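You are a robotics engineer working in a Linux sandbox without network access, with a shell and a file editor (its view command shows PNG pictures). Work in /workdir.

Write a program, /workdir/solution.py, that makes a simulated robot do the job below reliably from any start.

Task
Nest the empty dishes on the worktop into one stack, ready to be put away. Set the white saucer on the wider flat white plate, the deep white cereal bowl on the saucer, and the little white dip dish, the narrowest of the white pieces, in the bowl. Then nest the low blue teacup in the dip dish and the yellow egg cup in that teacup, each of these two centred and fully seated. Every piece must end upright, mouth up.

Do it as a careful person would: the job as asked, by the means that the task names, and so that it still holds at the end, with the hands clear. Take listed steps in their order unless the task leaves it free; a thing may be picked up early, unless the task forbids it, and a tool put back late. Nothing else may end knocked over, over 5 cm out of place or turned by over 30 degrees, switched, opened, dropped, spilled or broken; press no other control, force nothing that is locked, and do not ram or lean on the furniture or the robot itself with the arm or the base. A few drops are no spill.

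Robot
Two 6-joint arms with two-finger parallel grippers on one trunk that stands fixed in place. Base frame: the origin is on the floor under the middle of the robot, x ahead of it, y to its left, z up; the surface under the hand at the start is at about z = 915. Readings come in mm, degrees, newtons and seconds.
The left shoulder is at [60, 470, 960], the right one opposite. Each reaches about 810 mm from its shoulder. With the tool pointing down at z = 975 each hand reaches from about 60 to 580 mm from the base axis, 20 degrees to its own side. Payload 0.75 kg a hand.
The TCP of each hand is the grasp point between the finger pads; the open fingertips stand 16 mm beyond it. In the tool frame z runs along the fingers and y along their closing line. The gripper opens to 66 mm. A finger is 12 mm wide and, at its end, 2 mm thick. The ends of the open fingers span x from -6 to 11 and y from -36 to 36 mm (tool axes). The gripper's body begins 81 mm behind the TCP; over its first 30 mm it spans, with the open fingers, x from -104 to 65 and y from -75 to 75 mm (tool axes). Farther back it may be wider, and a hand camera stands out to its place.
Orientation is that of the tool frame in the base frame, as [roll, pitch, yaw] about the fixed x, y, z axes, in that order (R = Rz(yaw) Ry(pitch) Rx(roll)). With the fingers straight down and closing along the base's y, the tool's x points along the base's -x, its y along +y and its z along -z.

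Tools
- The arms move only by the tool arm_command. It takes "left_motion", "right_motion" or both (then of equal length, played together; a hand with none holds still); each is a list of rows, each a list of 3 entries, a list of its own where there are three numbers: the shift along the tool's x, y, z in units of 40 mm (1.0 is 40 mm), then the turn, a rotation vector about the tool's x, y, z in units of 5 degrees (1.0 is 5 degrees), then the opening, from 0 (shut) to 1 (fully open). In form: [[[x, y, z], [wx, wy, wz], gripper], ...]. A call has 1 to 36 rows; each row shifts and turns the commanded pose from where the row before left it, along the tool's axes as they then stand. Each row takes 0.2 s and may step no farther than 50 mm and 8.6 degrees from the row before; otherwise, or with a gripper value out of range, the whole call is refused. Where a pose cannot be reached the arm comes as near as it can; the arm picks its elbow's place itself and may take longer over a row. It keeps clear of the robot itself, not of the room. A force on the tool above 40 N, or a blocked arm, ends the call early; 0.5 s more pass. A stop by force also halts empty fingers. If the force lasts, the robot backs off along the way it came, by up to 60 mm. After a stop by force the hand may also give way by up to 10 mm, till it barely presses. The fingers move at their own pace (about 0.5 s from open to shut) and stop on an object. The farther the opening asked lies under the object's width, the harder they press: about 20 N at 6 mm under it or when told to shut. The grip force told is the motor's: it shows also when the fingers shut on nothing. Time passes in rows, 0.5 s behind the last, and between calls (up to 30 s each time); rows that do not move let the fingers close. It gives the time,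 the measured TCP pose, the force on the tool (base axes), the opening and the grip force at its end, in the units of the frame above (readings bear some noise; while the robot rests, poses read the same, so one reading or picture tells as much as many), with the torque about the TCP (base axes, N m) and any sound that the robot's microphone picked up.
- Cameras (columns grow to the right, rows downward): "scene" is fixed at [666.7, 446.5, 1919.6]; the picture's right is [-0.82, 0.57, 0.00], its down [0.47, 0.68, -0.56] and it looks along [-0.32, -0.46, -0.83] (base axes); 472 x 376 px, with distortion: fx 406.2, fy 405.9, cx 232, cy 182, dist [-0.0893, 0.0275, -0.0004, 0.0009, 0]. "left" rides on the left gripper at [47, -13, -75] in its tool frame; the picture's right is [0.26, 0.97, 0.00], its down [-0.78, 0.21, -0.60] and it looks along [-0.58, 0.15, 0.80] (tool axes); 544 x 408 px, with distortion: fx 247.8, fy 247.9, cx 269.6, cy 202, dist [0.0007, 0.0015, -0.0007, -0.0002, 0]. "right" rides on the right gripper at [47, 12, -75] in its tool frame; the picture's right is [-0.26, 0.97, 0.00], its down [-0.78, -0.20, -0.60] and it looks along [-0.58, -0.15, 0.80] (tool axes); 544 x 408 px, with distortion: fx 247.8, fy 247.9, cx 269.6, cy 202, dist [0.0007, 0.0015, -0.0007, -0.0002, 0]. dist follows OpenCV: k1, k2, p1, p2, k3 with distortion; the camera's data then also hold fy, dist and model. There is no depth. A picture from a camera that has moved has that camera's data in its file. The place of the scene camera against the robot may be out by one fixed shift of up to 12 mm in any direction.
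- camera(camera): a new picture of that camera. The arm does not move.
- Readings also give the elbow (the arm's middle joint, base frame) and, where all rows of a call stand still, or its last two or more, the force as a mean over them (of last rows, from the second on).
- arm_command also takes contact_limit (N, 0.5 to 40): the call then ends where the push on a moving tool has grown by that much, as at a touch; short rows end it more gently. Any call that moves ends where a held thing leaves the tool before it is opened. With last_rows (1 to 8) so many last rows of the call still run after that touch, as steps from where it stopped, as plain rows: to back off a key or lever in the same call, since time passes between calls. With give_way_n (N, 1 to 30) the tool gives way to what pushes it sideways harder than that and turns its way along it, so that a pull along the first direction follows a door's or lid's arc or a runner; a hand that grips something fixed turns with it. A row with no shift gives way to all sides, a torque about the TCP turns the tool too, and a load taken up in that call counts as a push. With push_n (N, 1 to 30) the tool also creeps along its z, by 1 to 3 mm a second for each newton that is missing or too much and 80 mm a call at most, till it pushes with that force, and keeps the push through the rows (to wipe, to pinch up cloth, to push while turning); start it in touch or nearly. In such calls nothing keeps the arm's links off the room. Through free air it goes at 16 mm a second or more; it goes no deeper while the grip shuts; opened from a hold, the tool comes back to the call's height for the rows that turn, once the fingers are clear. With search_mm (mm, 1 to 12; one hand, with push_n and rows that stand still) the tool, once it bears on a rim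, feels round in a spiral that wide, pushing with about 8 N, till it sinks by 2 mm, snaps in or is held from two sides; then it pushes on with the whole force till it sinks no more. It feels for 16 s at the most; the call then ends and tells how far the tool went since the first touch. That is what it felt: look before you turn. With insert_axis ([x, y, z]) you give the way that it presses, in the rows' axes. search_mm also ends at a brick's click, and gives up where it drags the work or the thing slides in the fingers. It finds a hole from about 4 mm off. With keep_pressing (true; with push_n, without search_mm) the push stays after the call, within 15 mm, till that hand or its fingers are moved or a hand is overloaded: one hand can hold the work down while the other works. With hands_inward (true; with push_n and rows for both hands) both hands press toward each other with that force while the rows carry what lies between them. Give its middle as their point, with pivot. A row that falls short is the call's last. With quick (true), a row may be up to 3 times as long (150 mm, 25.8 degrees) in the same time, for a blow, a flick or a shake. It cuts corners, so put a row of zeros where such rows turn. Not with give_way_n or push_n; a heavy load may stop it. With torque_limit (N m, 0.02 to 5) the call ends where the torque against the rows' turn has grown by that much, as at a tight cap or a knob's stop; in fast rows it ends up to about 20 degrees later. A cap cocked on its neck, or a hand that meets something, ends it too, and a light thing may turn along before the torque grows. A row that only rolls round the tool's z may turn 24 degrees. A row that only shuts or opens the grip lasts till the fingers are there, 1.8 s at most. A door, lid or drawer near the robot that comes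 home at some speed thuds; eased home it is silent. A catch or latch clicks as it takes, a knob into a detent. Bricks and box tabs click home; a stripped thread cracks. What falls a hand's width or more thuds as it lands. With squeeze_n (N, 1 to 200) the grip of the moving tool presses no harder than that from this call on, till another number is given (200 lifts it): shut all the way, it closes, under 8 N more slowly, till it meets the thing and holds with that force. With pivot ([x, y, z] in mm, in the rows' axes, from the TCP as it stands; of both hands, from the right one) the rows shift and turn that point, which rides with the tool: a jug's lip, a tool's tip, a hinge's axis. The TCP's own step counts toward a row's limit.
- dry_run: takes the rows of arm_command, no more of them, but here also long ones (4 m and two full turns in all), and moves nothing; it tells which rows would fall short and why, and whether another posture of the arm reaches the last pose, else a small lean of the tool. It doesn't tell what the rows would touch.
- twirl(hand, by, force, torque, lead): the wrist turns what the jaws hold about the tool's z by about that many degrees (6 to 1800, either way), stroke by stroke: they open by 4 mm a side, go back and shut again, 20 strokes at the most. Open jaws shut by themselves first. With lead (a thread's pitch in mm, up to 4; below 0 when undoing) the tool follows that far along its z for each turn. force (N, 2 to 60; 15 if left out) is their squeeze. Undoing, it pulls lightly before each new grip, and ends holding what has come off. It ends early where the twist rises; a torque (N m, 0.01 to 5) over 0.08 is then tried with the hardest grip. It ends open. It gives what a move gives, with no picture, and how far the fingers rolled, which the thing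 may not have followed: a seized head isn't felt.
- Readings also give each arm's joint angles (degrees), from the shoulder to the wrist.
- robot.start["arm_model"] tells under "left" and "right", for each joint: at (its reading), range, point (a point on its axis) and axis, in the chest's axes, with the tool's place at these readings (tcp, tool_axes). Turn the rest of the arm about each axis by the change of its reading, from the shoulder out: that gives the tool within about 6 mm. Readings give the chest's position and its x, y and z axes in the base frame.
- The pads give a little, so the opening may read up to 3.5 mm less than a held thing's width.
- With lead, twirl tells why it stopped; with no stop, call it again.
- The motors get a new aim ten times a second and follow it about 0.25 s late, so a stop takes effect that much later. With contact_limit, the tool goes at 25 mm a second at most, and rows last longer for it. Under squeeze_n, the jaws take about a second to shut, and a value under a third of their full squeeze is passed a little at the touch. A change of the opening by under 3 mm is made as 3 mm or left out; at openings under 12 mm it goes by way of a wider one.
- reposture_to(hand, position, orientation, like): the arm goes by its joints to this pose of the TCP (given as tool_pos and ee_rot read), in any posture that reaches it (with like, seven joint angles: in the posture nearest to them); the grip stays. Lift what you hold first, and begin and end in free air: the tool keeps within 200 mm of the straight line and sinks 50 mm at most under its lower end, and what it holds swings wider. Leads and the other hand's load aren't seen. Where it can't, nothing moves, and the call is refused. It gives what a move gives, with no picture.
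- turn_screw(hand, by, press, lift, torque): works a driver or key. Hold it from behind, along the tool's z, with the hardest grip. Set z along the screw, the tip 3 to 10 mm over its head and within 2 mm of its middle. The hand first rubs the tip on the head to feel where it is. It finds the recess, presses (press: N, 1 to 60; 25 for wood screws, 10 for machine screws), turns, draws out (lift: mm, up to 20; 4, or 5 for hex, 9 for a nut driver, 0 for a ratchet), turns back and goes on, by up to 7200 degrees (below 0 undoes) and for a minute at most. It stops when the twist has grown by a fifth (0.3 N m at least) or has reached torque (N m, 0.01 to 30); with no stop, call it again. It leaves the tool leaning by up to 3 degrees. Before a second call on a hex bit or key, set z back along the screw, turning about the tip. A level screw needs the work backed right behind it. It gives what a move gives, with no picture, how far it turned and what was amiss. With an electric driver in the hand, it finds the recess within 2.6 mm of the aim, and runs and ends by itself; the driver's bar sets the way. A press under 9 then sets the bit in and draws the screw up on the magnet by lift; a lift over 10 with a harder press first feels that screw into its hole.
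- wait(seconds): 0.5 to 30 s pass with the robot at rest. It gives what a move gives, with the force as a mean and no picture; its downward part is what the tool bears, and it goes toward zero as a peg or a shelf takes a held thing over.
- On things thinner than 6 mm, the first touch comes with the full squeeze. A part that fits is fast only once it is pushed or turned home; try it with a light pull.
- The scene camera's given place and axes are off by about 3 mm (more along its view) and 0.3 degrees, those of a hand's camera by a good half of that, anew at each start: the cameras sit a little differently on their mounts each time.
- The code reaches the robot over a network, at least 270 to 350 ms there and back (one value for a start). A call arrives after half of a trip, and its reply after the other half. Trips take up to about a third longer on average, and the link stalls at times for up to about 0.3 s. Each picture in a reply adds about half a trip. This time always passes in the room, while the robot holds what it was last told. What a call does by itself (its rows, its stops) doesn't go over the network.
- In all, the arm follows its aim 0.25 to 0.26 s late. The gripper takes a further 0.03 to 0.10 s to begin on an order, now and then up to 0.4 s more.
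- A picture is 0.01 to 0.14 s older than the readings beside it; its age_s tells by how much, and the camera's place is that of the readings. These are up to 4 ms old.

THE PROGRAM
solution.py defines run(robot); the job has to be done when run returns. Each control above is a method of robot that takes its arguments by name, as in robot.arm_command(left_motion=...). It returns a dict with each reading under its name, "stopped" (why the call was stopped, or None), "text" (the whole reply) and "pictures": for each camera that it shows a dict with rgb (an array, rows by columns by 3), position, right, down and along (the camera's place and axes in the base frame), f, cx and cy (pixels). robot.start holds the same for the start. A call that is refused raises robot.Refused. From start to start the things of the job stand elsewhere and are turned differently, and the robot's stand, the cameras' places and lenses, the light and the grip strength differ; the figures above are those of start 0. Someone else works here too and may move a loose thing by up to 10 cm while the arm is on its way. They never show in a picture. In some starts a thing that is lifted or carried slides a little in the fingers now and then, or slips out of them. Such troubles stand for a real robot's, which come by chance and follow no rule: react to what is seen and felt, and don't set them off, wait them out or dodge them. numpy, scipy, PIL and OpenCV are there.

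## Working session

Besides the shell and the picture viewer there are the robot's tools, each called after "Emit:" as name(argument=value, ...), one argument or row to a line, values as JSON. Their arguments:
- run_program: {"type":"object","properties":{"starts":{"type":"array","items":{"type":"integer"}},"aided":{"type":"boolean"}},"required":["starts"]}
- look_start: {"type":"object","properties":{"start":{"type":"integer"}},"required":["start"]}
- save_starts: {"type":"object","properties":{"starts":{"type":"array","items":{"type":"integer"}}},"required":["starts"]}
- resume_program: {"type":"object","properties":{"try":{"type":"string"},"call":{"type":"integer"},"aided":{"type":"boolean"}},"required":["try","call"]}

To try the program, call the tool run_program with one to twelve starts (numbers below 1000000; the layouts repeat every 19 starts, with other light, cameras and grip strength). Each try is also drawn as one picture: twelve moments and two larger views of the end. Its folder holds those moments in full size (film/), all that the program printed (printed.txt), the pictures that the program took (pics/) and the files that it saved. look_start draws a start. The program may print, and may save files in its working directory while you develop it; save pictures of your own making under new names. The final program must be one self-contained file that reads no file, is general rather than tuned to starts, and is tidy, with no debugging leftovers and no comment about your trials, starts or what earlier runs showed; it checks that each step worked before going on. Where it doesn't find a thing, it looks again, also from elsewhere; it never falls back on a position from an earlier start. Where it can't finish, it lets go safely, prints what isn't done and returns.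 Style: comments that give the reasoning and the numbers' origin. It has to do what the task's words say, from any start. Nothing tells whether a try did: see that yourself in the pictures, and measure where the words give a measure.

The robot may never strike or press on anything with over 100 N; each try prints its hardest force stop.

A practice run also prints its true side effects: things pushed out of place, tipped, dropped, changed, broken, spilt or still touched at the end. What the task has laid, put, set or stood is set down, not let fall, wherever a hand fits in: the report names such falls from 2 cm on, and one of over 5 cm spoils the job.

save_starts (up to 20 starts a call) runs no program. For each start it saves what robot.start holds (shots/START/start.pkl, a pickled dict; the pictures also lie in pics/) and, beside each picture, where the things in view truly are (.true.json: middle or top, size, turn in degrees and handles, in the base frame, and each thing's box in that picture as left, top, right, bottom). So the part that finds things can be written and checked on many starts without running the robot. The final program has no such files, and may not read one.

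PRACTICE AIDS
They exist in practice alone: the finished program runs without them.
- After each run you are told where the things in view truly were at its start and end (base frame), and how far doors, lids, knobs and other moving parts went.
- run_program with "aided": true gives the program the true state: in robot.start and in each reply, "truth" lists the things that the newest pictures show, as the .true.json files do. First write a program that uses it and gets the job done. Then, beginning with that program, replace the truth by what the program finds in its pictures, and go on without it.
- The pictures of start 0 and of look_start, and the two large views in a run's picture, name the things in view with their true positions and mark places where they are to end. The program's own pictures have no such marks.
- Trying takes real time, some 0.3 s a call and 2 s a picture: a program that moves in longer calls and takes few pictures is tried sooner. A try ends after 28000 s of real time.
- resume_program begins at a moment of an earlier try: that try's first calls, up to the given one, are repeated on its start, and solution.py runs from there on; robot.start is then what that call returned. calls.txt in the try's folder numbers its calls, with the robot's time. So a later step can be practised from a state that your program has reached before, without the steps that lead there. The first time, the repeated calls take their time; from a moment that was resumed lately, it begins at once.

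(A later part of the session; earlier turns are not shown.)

View /workdir/runs/027_start66/film.png

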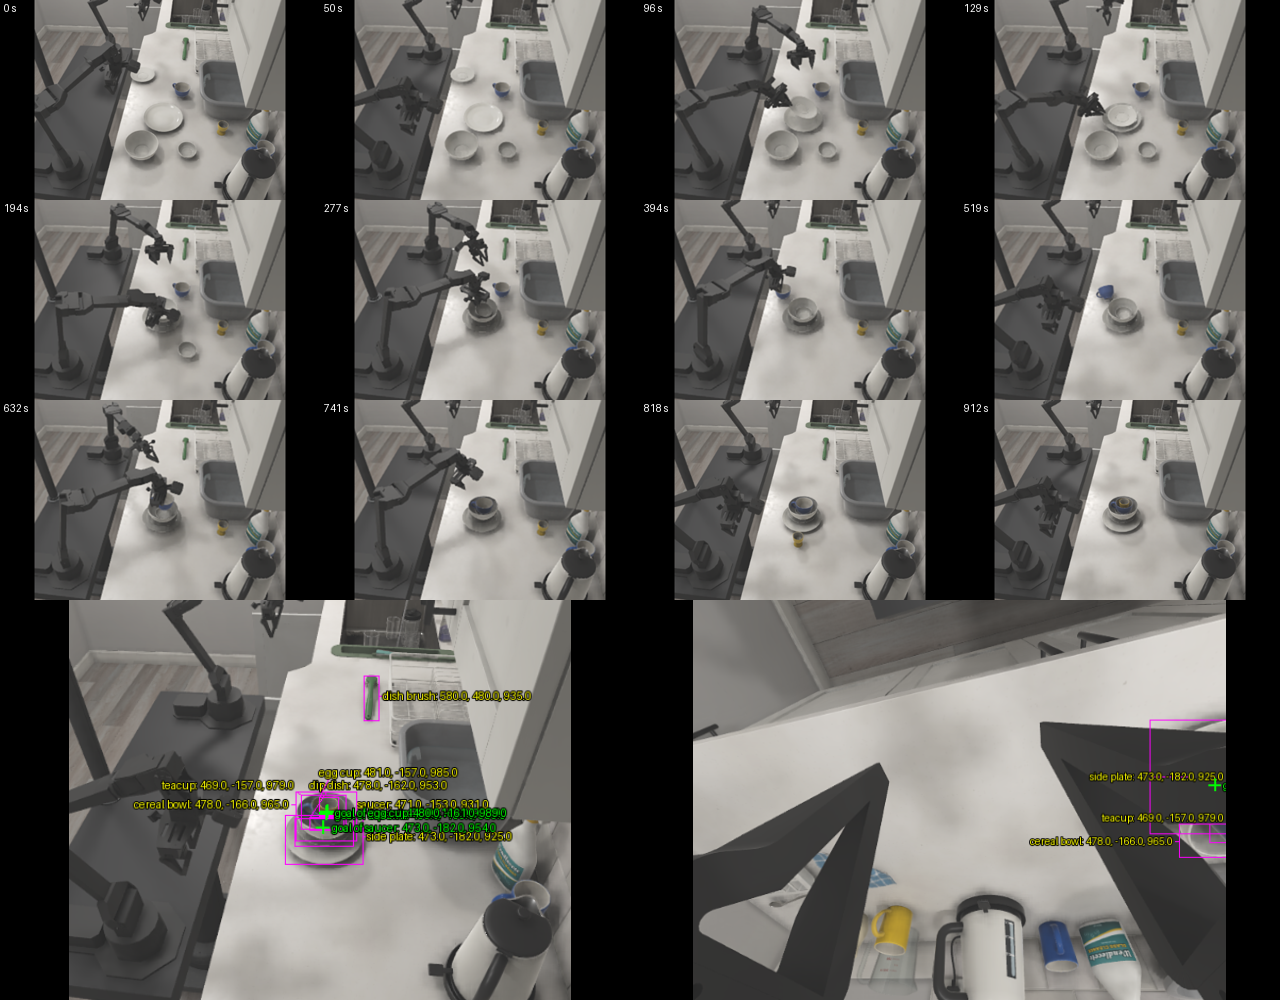

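```bash
cd /workdir; ls; ls runs | tail -20; wc -l src/*; cat src/a_model.py
```

```text
__pycache__
dev
pics
runs
shots
solution.py
src
src_v1
src_v2
src_v3
src_v4
src_v5
src_v6
start0
021_start106
021_start95
021_start96
021_start97
021_start98
021_start99
022_start107
022_start108
022_start109
022_start110
022_start111
022_start112
022_start113
022_start114
022_start115
022_start116
022_start117
022_start118
026_start114
027_start66
  266 src/a_model.py
  351 src/b_vision.py
  226 src/c_arm.py
  374 src/d_plan.py
  375 src/e_job.py
 1592 total
"""Nest the dishes on the worktop into one stack.

Every dish is a body of revolution of known size, so its outline in a picture gives its place and
tilt against that camera.  The scene camera gives first guesses.  The picking hand's own camera
guides the pinch, because the hands truly lie some millimetres and degrees off their readings.
The other hand then watches the stack and the carried dish together, so that the dish is centred
and levelled by what is seen, however it has come to sit in the grip.  Each dish that has been let
go is measured from two sides, and is taken up again if it does not sit.

Units are mm and degrees; poses are 4 x 4 matrices in the base frame, postures six joint angles.
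"""
from collections import Counter
from contextlib import suppress
from copy import copy
from dataclasses import dataclass, field, replace
from functools import cached_property
from itertools import islice, product

import cv2
import numpy as np
from numpy.linalg import inv
from scipy.linalg import block_diag
from scipy.ndimage import gaussian_filter1d
from scipy.spatial.transform import Rotation

TABLE = 915.0  # the worktop's height, as given; each close look corrects the hand against it
X_AXIS, Y_AXIS, UP = np.eye(3)
FLAT = np.array([1.0, 1.0, 0.0])


class Setback(Exception):
    """A step has not worked; the job makes things safe and tries it again."""


class Lost(Exception):
    """The job cannot go on."""


# ---------------------------------------------------------------- geometry

def length(v):
    return np.linalg.norm(v, axis=-1)


def unit(v):
    return v / (length(v)[..., None] + 1e-12)


def turn(vectors):
    """Rotation matrices of rotation vectors."""
    return Rotation.from_rotvec(np.radians(vectors).reshape(-1, 3)).as_matrix().reshape(*np.shape(vectors), 3)


def about(axis, angles):
    return turn(np.multiply.outer(angles, axis))


def turn_vector(M):
    return np.degrees(Rotation.from_matrix(M[:3, :3]).as_rotvec())


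def swing(a, b):
    """Rotation vector that takes direction a to direction b by the shortest way."""
    normal = np.cross(a, b)
    return unit(normal) * np.degrees(np.arctan2(length(normal), a @ b))


def wrap(angle):
    return (angle + 180) % 360 - 180


def heading(v):
    return np.degrees(np.arctan2(v[..., 1], v[..., 0]))


def frame(R, p):
    M = np.zeros(np.broadcast_shapes(np.shape(R)[:-2], np.shape(p)[:-1]) + (4, 4))
    M[..., :3, :3], M[..., :3, 3], M[..., 3, 3] = R, p, 1
    return M


def apply(M, points):
    return points @ M[:3, :3].T + M[:3, 3]


def shifted(M, v):
    return frame(M[..., :3, :3], M[..., :3, 3] + v)


def turned_about(point, vector):
    R = turn(vector)
    return frame(R, point - R @ point)


def circle(radius, z, count=96):
    a = np.linspace(0, 2 * np.pi, count, endpoint=False)
    return np.c_[radius * np.cos(a), radius * np.sin(a), np.full(count, z)]


def grid(half_x, half_y, step, heights=(0,)):
    xs, ys = (np.arange(-int(h / step), int(h / step) + 1) * step for h in (half_x, half_y))
    return np.stack(np.meshgrid(xs, ys, heights), -1).reshape(-1, 3).astype(float)


def doubt_of(across, height, tilt):
    """A doubt is the covariance of a shift in x, y, z and a tilt about x and y, for a dish its own x and y."""
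    return np.diag([across, across, height, tilt, tilt]) ** 2.0


# ---------------------------------------------------------------- the dishes

WHITE, BLUE, YELLOW = range(3)


@dataclass(frozen=True)
class Grip:
    """How a dish is held."""
    tips: tuple      # (radius, height) of the point between the fingertips, in the dish's cross-section
    lean: float      # of the fingers, outward from the vertical
    slope: float     # of their way in and out, likewise
    pitch: tuple     # most turn about the closing line: within the stack, and on the bare worktop
    approach: float  # opening on the way in
    release: float   # opening that frees the dish within the stack
    least: float     # a narrower grip has lost the dish
    sag: float = 0   # by which the dish hangs where the fingers cannot lie along its wall


@dataclass(frozen=True, eq=False)
class Shape:
    """A dish's measures, read off side views against its overall size."""
    name: str
    colour: int
    wall: tuple        # outer (radius, height) points of the convex part, up to the rim
    floor: float       # height at which the next dish stands in it
    usual: float       # share of its edges that a good picture bears out; a wrong place gets half that
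    lip: float = 0     # the rim's thickness, where its inner edge shows
    ring: tuple = ()   # (radius, height) of one more circle that shows: floor ring or foot
    handle: float = 0  # how far a handle reaches from the axis
    leeway: float = 0  # how far off the middle of the dish under it it may stand
    tipped: tuple = ()  # tilts at which it can lie, on its handle or its side; the white dishes right themselves
    grip: Grip = None

    @property
    def radius(self):
        return max(r for r, _ in self.wall)

    @property
    def height(self):
        return self.wall[-1][1]

    @property
    def extent(self):
        return max(self.radius, self.handle)


# All but the egg cup are wider than the jaws' 66 mm, so their wall is pinched.  The fingers are
# wedges: their backs slope by 23 degrees, and that decides what room they need in the stack.
PLATE = Shape("plate", WHITE, ((60, 0), (85, 10), (100, 18.5), (99, 20)), floor=6, usual=0.9)
# The saucer's wall rises at only 28 degrees.  The fingers come 40 degrees over the worktop, so that
# the lower one fits between saucer and plate; the saucer hangs, and the plate levels it again.
SAUCER = Shape("saucer", WHITE, ((34, 0), (45, 4), (62, 11.5), (75, 18.5), (74, 20)), floor=6, usual=0.85,
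               ring=(30.3, 5.7), leeway=14, grip=Grip((56, 15.5), 50, 64, (0, 0), 24, 15, 0.4, sag=20))
BOWL = Shape("bowl", WHITE, ((34, 0), (38, 8), (53, 20), (65, 35), (71.4, 51), (74.8, 66.5), (74, 68)), floor=8,
             usual=0.72, lip=3.5, ring=(32.5, 10), leeway=11, grip=Grip((69, 46), 17, 14, (36, 48), 34, 32, 1))
# The bowl leaves no room for leaning fingers, so the dip dish hangs from steep ones.
DIP_DISH = Shape("dip dish", WHITE, ((24, 0), (33, 8), (40, 18), (42.5, 28.7), (41.5, 30)), floor=8, usual=0.8,
                 lip=3, leeway=11, grip=Grip((38.5, 17), 5, 3, (24, 48), 28, 16, 0.6, sag=10))
TEACUP = Shape("teacup", BLUE, ((22, 0), (24, 5), (32, 18), (38.7, 29), (41, 40), (43, 61), (42, 62)), floor=7,
               usual=0.66, lip=2.5, handle=69, leeway=13, tipped=(42, 58), grip=Grip((40.3, 45), 8, 5, (36, 48), 30, 24, 1))
# The egg cup is held across its bowl, near the rim, which comes to stand 7 mm over the teacup's.
EGG_CUP = Shape("egg cup", YELLOW, ((11, 27), (18, 31), (22.5, 37), (24, 45), (25, 61), (24, 62)), floor=32,
                usual=0.75, lip=2.5, ring=(21, 1.5), leeway=7, tipped=(86,), grip=Grip((0, 46), 0, 0, (36, 68), 66, 56, 35))
ORDER = (PLATE, SAUCER, BOWL, DIP_DISH, TEACUP, EGG_CUP)

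# How far a dish may be from where it is thought to be, against those that it is seen with.
ON_TABLE = doubt_of(0.1, 0.1, 0.1)
IN_STACK = doubt_of(1, 0.4, 0.5)
NUDGED = doubt_of(3, 0.6, 1)
ASKEW = doubt_of(5, 4, 6)
CARRIED = doubt_of(10, 9, 6)
ROUGH = doubt_of(30, 10, 10)


@dataclass(frozen=True, eq=False)
class Dish:
    shape: Shape
    foot: np.ndarray
    axis: np.ndarray = field(default_factory=lambda: UP)
    doubt: np.ndarray = field(default_factory=lambda: ON_TABLE)  # of the rim's middle
    match: float = 0  # share of the visible edges that the last pictures bore out, against the usual
    seen: float = 0   # share of its edges that were visible in them

    @cached_property
    def pose(self):
        """Tilted from upright by the shortest way, so that bearings on the rim keep their meaning."""
        return frame(about(about(UP, heading(self.axis)) @ Y_AXIS, self.tilt), self.foot)

    @property
    def top(self):
        return self.foot + self.axis * self.shape.height

    @property
    def middle(self):
        return (self.foot + self.top) / 2

    @property
    def tilt(self):
        return np.degrees(np.arctan2(length(self.axis[:2]), self.axis[2]))

    @property
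    def lying(self):
        return bool(self.shape.tipped) and self.tilt > 30

    @property
    def spread(self):
        return np.sqrt(self.doubt.diagonal()[:2].max())

    @property
    def plain(self):
        """Whether enough of it showed for its place to be trusted."""
        return self.seen > 0.35 and self.match > 0.7

    @property
    def evidence(self):
        return self.match * np.sqrt(self.seen)

    @property
    def lowest(self):
        """Height of the lowest point, which for a tilted dish is under its foot's middle."""
        rings = self.shape.wall + ((self.shape.ring,) if self.shape.ring else ())
        sine = length(self.axis[:2])
        return self.foot[2] + min(min(z * self.axis[2] - r * sine for r, z in rings), 0)

    @property
    def settled(self):
        """The dish at rest on the bare worktop, in the way that is nearest to this one."""
        return self.at_rest(self.axis if self.lying else UP)

    def at_rest(self, axis):
        """The dish on the bare worktop under its middle, with its axis like this."""
        dish = Dish(self.shape, self.middle - axis * self.shape.height / 2, axis)
        # One that lies may point some degrees to either side, and the teacup may be propped higher or lower.
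        x, y = dish.pose[2, :2]
        ways = np.array([[0, 0, 0, 8 * x, 8 * y], np.multiply([0, 0, -0.6 * np.hypot(x, y), y, -x], self.shape.handle / 10)])
        return replace(dish.stepped(UP * (TABLE - dish.lowest)), doubt=ON_TABLE + ways.T @ ways)

    def overlaps(self, others, share):
        """Whether another dish stands nearer than this share of the distance at which the two would touch."""
        return any(length((other.foot - self.foot) * FLAT) < share * (other.shape.radius + self.shape.radius)
                   for other in others if other.shape is not self.shape)

    def moved(self, M):
        return replace(self, foot=apply(M, self.foot), axis=M[:3, :3] @ self.axis)

    def stepped(self, shift, tilt=(0, 0)):
        axis = self.pose[:3, :3] @ turn([*tilt, 0]) @ UP if any(tilt) else self.axis
        return replace(self, axis=axis, foot=self.top + shift - axis * self.shape.height)

    def skin(self):
        """Points of the outer surface as spheres of no size, for clearance tests."""
        shape = self.shape
        rings = [(shape.wall[0][0], 0), *shape.wall[1:], (shape.extent, shape.height * (0.4 if shape.handle else 1))]
        points = apply(self.pose, np.vstack([circle(r, z, 12) for r, z in rings]))
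        return np.c_[points, np.zeros(len(points))]
```

```bash
cd /workdir; cat src/e_job.py | sed -n 1,330p
```

```text
# ---------------------------------------------------------------- the job

# How far a hand's camera may be from where it is thought to be, against the dishes that it sees.
AFTER_TRAVEL = doubt_of(30, 6, 2.5)
AFTER_STEP = doubt_of(3, 2.5, 1)
UNMOVED = doubt_of(0.5, 0.3, 0.1)
MOST_STEPS, MOST_SETBACKS, MOST_PLACINGS = 60, 10, 4  # a job without mishaps takes about 20 steps


def moved_to(dishes, spot):
    return [d.stepped((spot - dishes[0].foot) * FLAT) for d in dishes]


class Job:
    def __init__(self, robot):
        self.robot = robot
        self.arms = [Arm(robot, side) for side in ("left", "right")]
        self.top = Worktop(self.arms)
        self.move = None           # the move in progress
        self.unsure = []           # the shapes that have to be looked at before anything more is carried
        self.placings = Counter()  # how often each shape has been set on the stack

    # ------------------------------------------------------------ moving

    def travel(self, arm, postures):
        """Take a hand and its load through these postures; an idle arm gets out of the way first."""
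        self.park(other for other in self.arms if other is not arm)
        arm.follow(self.top.clear_way(arm, postures))

    def park(self, arms):
        for arm in arms:
            if not arm.load and abs(arm.posture - arm.rest).max() > 8:
                arm.follow(self.top.clear_way(arm, [arm.rest]))

    # ------------------------------------------------------------ finding

    def look(self, arm, dishes, halves, earlier=None, doubt=AFTER_TRAVEL, scale=1.0, least=0.7):
        """Find dishes that stand together in a new hand picture, searching ever wider; None if they are not in it."""
        view = arm.picture(doubt, scale)
        for half in halves:
            # A cup that is far from where it was may well have tipped over.
            found = best_of(locate(view, way, half) for way in (ways_to_lie(dishes) if half > 100 else [dishes]))
            if earlier:
                found = found.joined(earlier)
            if found.sure(least) and self.top.has_room_for(found.as_from(view)):
                return found.shifted(arm.learn(found))
        return None

    def examine(self, dishes, arms, distance, earlier=None, halves=(40, 140), tries=1, least=0.7):
        """Go and look at dishes where they are thought to be, with the handiest of these arms."""
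        tried = [earlier.views[-1].eye] if earlier else []
        for _ in range(tries):
            _, posture, arm = min(((*self.top.vantage(a, dishes, distance, tried), a) for a in arms), key=lambda v: v[0])
            if posture is None:
                break
            self.travel(arm, [posture])
            found = self.look(arm, dishes, halves, earlier, least=least)
            if found:
                return found
            tried.append(arm.eye)
            distance *= 1.15
        return None

    def second_side(self, found, arms, distance):
        """Add a picture of a dish in or over the stack: one alone cannot well tell too high from too near."""
        self.top.record(found.dishes[:-1])
        dishes = [*self.top.seated(IN_STACK), replace(found.dishes[-1], doubt=ASKEW)]
        return self.examine(dishes, arms, distance, found, (25,), tries=2, least=0.65)

    def scene(self):
        self.park(self.arms)
        return View(self.robot.camera(camera="scene")["pictures"]["scene"])

    def whole_scene(self):
        """The scene without the arms, which are dark: the brighter of two pictures with them in different places."""
        picture = self.scene().picture
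        for arm in self.arms:  # turned inward, over the robot's own stand
            arm.follow(self.top.clear_way(arm, [arm.rest - [70 * np.sign(arm.shoulder[1]), 0, 0, 0, 0, 0]]))
        other = self.robot.camera(camera="scene")["pictures"]["scene"]
        return View({**picture, "rgb": np.maximum(picture["rgb"], other["rgb"])})

    def guesses(self, view, ways):
        """The places on the whole top where the scene camera may show a group in one of these ways, likeliest first."""
        fits = [Sighting([view.shifted(-shift)], dishes).fitted(3) for dishes in (moved_to(way, MIDDLE) for way in ways)
                for shift in view.search(dishes, HALF_DEPTH, HALF_WIDTH, count=6)]
        fits.sort(key=lambda fit: -sum(d.evidence for d in fit.dishes))
        guesses = []
        for guess in (fit.as_from(view) for fit in fits):
            if self.top.has_room_for(guess) and all(length(guess[0].foot - better[0].foot) > 100 for better in guesses):
                guesses.append(guess)
        return guesses

    def survey(self):
        """Guess where all the dishes are, to have each looked at before anything is carried among them."""
        view, chosen = self.whole_scene(), {}
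        guesses = [dish for shape in ORDER for dish, in self.guesses(view, [[Dish(shape, MIDDLE)]])]
        for dish in sorted(guesses, key=lambda guess: -guess.evidence):
            if not dish.overlaps(chosen.values(), 0.9):
                chosen.setdefault(dish.shape, dish)
        # The surest go first: seen from one side only, one white dish can pass for another that is still missing.
        self.unsure = [*chosen, *(shape for shape in ORDER if shape not in chosen)]
        for shape in ORDER:
            self.top.record([replace(chosen.get(shape, Dish(shape, MIDDLE)), doubt=ROUGH)])

    def glance(self):
        """Check by the scene camera that nobody has shifted a dish, and follow any that has been."""
        view = self.scene()
        for shape in (PLATE, *self.top.loose):
            group = self.top.group(shape, IN_STACK)
            if group[0].shape is shape:
                here = locate(view, group, 30)
                if here.dishes[0].seen > 0.5 and here.rating < 0.6:
                    near = locate(view, group, 140)
                    there = near.as_from(view)
                    if near.rating > max(0.7, here.rating + 0.25) and self.top.has_room_for(there):
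                        self.top.record(there)
                        if length(there[0].foot - group[0].foot) > 45:  # more than the cameras can disagree by
                            self.unsure.append(shape)
        return view

    def search(self, dishes):
        """Find dishes afresh: by the scene camera's guesses, then by going over the top with the hands."""
        for guess in self.guesses(self.whole_scene(), ways_to_lie(dishes))[:4]:
            found = self.examine(guess, self.arms, 300)
            if found:
                return found
        for spot in sorted(MIDDLE + grid(100, 750, 240) - [40, 0, 0], key=lambda spot: spot[1]):
            found = self.examine(moved_to(dishes, spot), self.arms, 400, halves=(260,))
            if found:
                return found
        raise Lost(f"the {dishes[-1].shape.name} is nowhere to be seen")

    def find(self, shape):
        """Look closely for a dish where it may be, failing that everywhere; if it sits well, it joins the stack."""
        top, groups = self.top, self.top.whereabouts(shape)
        found = next(filter(None, (self.examine(group, self.arms, 280, tries=2) for group in groups)), None)
        found = found or self.search(next(group for group in groups if group[0].shape is shape))
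        nested = found.dishes[0].shape is not shape
        if nested:
            found = self.second_side(found, self.arms, 230) or found
        top.record(found.dishes)
        top.places.append(found.dishes[0])
        if shape.handle:
            top.handle = found.views[-1].handle_bearing(found.dishes[-1])
        if nested and shape is top.next:
            # Each further try may shift the others, so a dish that has been set down twice gets more leeway.
            if top.fault(top.loose[shape], top.stack[-1]) < (1 if self.placings[shape] < 2 else 1.5):
                top.stack.append(top.loose.pop(shape))
            else:
                print(f"The {shape.name} does not sit well.")

    # ------------------------------------------------------------ handling

    def face(self, arm, shape, half, **how):
        """Look at the dish before the fingers; returns it as it stands against the hand."""
        found = self.look(arm, self.top.group(shape, IN_STACK), (half,), **how)
        if not found:
            self.unsure.append(shape)
            raise Setback(f"the {shape.name} is not where it was")
        self.top.record(found.dishes)
        return found.dishes[-1].moved(arm.pose @ arm.mount @ inv(found.views[-1].pose))

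    def tip_back(self, cup):
        """Tip a teacup that lies back onto its foot, with the shut fingers."""
        arm, R = self.top.fingertip_for(cup)
        self.travel(arm, [arm.joints(arm.eased(stroke(cup, R)[0] @ frame(np.eye(3), [0, 0, -OVERVIEW])))])
        cup = self.face(arm, cup.shape, 25, least=0.58)
        start, end = stroke(cup, R)
        self.unsure.append(cup.shape)
        arm.opening = 0
        try:
            arm.reach(shifted(start, UP * 35), within=4, tries=2)
            arm.reach(start, within=3, tries=3)
            arm.reach(end, within=6, tries=1, step=3)
            self.top.record([cup.at_rest(UP).stepped((end - start)[:3, 3] / 2)])
            arm.reach(shifted(end, UP * STANDOFF), within=10, tries=2, step=5)
        finally:
            arm.opening = FULL_OPENING

    def pick(self, move):
        """Pinch the dish, guided by the hand's own camera, and lift it."""
        hold, bearing, top = move.hold, move.bearings[0], self.top
        arm, shape = hold.arm, hold.shape
        self.travel(arm, [arm.joints(hold.facing(top.loose[shape], bearing, OVERVIEW))])
        dish = self.face(arm, shape, 25, least=0.58)
        arm.reach(hold.facing(dish, bearing, STANDOFF), within=4, tries=2)
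        dish = self.face(arm, shape, 8, doubt=AFTER_STEP, scale=0.6, least=0.55)
        arm.opening = shape.grip.approach
        arm.reach(hold.on(dish, bearing, 34), within=2)
        arm.reach(hold.on(dish, bearing, 8), within=2, tries=1)
        arm.reach(hold.on(dish, bearing), within=1.2, tries=4)
        if arm.reach(hold.on(dish, bearing), within=3, tries=3) > 5:  # a stretched arm sticks and slips by that much
            raise Setback(f"the fingers do not get down on the {shape.name}")
        arm.open_to(0)
        if arm.width < shape.grip.least:
            raise Setback(f"the fingers have missed the {shape.name}")
        arm.load = hold.load
        del top.loose[shape]
        arm.reach(shifted(arm.pose, UP * (move.way[0].lowest - dish.lowest)), within=6, tries=2, step=5)

    def poised(self, hold, bearing, seat, height=0):
        """The tool pose that has the load, as it sits in the fingers, this high over its seat."""
        def levelled(pose, part=np.eye(3)):
            return turned_about(apply(pose, TIPS), part @ swing(hold.arm.load.moved(pose).axis, seat.axis)) @ pose

        pose = hold.on(seat, bearing)
        outward = about(UP, bearing) @ X_AXIS
        # A dish that hangs is levelled only sideways, since the fingers have no room to lean any further.
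        pose = levelled(pose, np.outer(outward, outward)) if hold.shape.grip.sag else levelled(pose)
        # The saucer turns level about the fingertips as it is set down; the others tip down when let go.
        ending = hold.arm.load.moved(levelled(pose) if hold.shape is SAUCER else pose)
        lowest = hold.arm.load.moved(pose).lowest if height else ending.lowest
        return shifted(pose, (seat.foot - ending.foot) * FLAT + UP * (seat.lowest + height - lowest))

    def let_go(self, hold, bearing, dish):
        """Open the fingers and draw them out along the dish's wall, which ends the move."""
        arm = hold.arm
        arm.load, self.top.loose[hold.shape] = None, dish
        arm.open_to(max(hold.shape.grip.release, arm.opening), 2)
        way_out = (hold.on(dish, bearing, STANDOFF) - hold.on(dish, bearing))[:3, 3]
        arm.reach(shifted(arm.pose, way_out), within=10, tries=2, step=5)
        arm.opening, self.move = FULL_OPENING, None
        self.unsure.append(hold.shape)

    def set_down(self, hold, bearing, goal):
        """Set the load down by the readings alone, 2 mm low so that it does not fall."""
        hold.arm.reach(self.poised(hold, bearing, goal, 10), within=2, tries=3)
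        hold.arm.reach(self.poised(hold, bearing, goal.stepped(-2 * UP)), within=2, tries=1, step=3)
        self.let_go(hold, bearing, replace(goal, doubt=ASKEW))

    def adopt(self, arm, found):
        """Take over the load's tilt as the watching hand saw it; returns by how much the two hands differ."""
        self.top.record(found.dishes[:-1])
        pose, seen = arm.pose, found.dishes[-1]
        load = arm.load.moved(pose)
        load = load.moved(turned_about(apply(pose, TIPS), swing(load.axis, seen.axis)))
        arm.load = load.moved(inv(pose))
        return load.top - seen.top

    def nest(self, hold, bearing):
        """Lower the load into the stack, step by step under the other hand's eye."""
        arm, shape, top = hold.arm, hold.shape, self.top
        watcher, = (other for other in self.arms if other is not arm)

        def first_side():
            load = replace(arm.load.moved(arm.pose), doubt=CARRIED)
            return self.examine([*top.seated(IN_STACK), load], [watcher], 320, halves=(40,), tries=3, least=0.65)

        found = first_side()
        found = found and (self.second_side(found, [watcher], 320) or first_side())
        if not found:
            raise Setback(f"the {shape.name} does not show over the stack")
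        offset, vantage = self.adopt(arm, found), found.views[-1]
        rim = max(d.top[2] for d in top.stack) - top.seat.foot[2]
        for level in sorted({rim + 8, min(rim + 8, 28), 6}, reverse=True):
            for _ in range(3 if level > 6 else 1):  # low down, the load would only chase what it pushes aside
                arm.reach(self.poised(hold, bearing, top.seat.stepped(offset), level), within=1.2, tries=3, step=6)
                view = watcher.picture(UNMOVED)
                view.pose, view.pivot = vantage.pose, vantage.pivot
                load = arm.load.moved(arm.pose).stepped(-offset)
                # Along the line of sight the readings are trusted more than the picture.
                ray = np.r_[unit(load.top - vantage.eye), 0, 0]
                doubts = [doubt_of(3, 3, 2) - 8.5 * np.outer(ray, ray)] + [CARRIED] * bool(level > rim)  # it may have slid
                fits = (locate(view, [*top.seated(IN_STACK), replace(load, doubt=doubt)], 0) for doubt in doubts)
                # Where the stack or the hand hides the load, the readings serve for the short way that is left.
                offset = next((self.adopt(arm, fit) for fit in fits if fit.sure(0.65) and fit.dishes[-1].plain), offset)
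                if length((self.poised(hold, bearing, top.seat.stepped(offset), level) - arm.pose)[:2, 3]) < 1.8:
                    break
        arm.reach(self.poised(hold, bearing, top.seat.stepped(offset)), within=2, tries=1 + (shape is SAUCER), step=3)
        self.placings[shape] += 1
        self.let_go(hold, bearing, replace(top.seat, doubt=ASKEW))

    def carry(self, shape):
        """Take a loose dish to the stack, or else to a bare spot on the way there."""
        if self.placings[shape] >= MOST_PLACINGS:
            raise Lost(f"the {shape.name} will not sit")
        top, view = self.top, self.glance()
        if self.unsure:
            return
        dish = top.loose[shape]
        move = top.best_move(dish, view)
        if shape is TEACUP and dish.lying and (not move or move.cost > 2 * HANDLING):  # its mouth is turned away
            return self.tip_back(dish)
        if not move:
            raise Lost(f"no arm can bring the {shape.name} to the stack")
        self.move = move
        self.pick(move)
        self.glance()
        if PLATE in self.unsure:
            raise Setback("the stack has been shifted")
        self.travel(move.hold.arm, move.postures)
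        if shape.handle:
            top.handle += move.bearings[-1] - move.bearings[0]
        if move.goal:
            self.set_down(move.hold, move.bearings[-1], move.goal)
        else:
            self.nest(move.hold, move.bearings[-1])

    def abandon(self, move):
        """End a move that has gone wrong: put the dish back if it is still held, and draw the hand out."""
        hold, top = move.hold, self.top
        arm = hold.arm
        top.failed[hold] += 1
        reply = self.robot.wait(seconds=0.5)
        for each in self.arms:
            each.read(reply)
            each.command = None  # a stop drops the commanded poses
        if not arm.load:
            return self.let_go(hold, move.bearings[0], replace(top.loose[hold.shape], doubt=ROUGH))
        load = arm.load.moved(arm.pose)
        passed = length(move.postures - arm.posture).argmin()
        if arm.holding:
            arm.reach(shifted(arm.pose, UP * max(move.way[passed].lowest - load.lowest, 0)), within=8, tries=2, step=5)
            self.travel(arm, move.postures[passed::-1])
            self.set_down(hold, move.bearings[0], move.origin)
            self.unsure.append(PLATE)
        else:
            below = np.r_[load.middle[:2], min(load.lowest, top.seat.foot[2])]
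            self.let_go(hold, move.bearings[passed], Dish(hold.shape, below, doubt=ROUGH))

    def step(self):
        """Do what comes next: clear up a mishap, look at what is in doubt, add a dish.  False when all is done."""
        top = self.top
        if not top.stack:
            self.survey()
        elif self.move:
            self.abandon(self.move)
        elif self.unsure:
            shape = self.unsure[0]
            if shape is PLATE or shape in top.loose:
```

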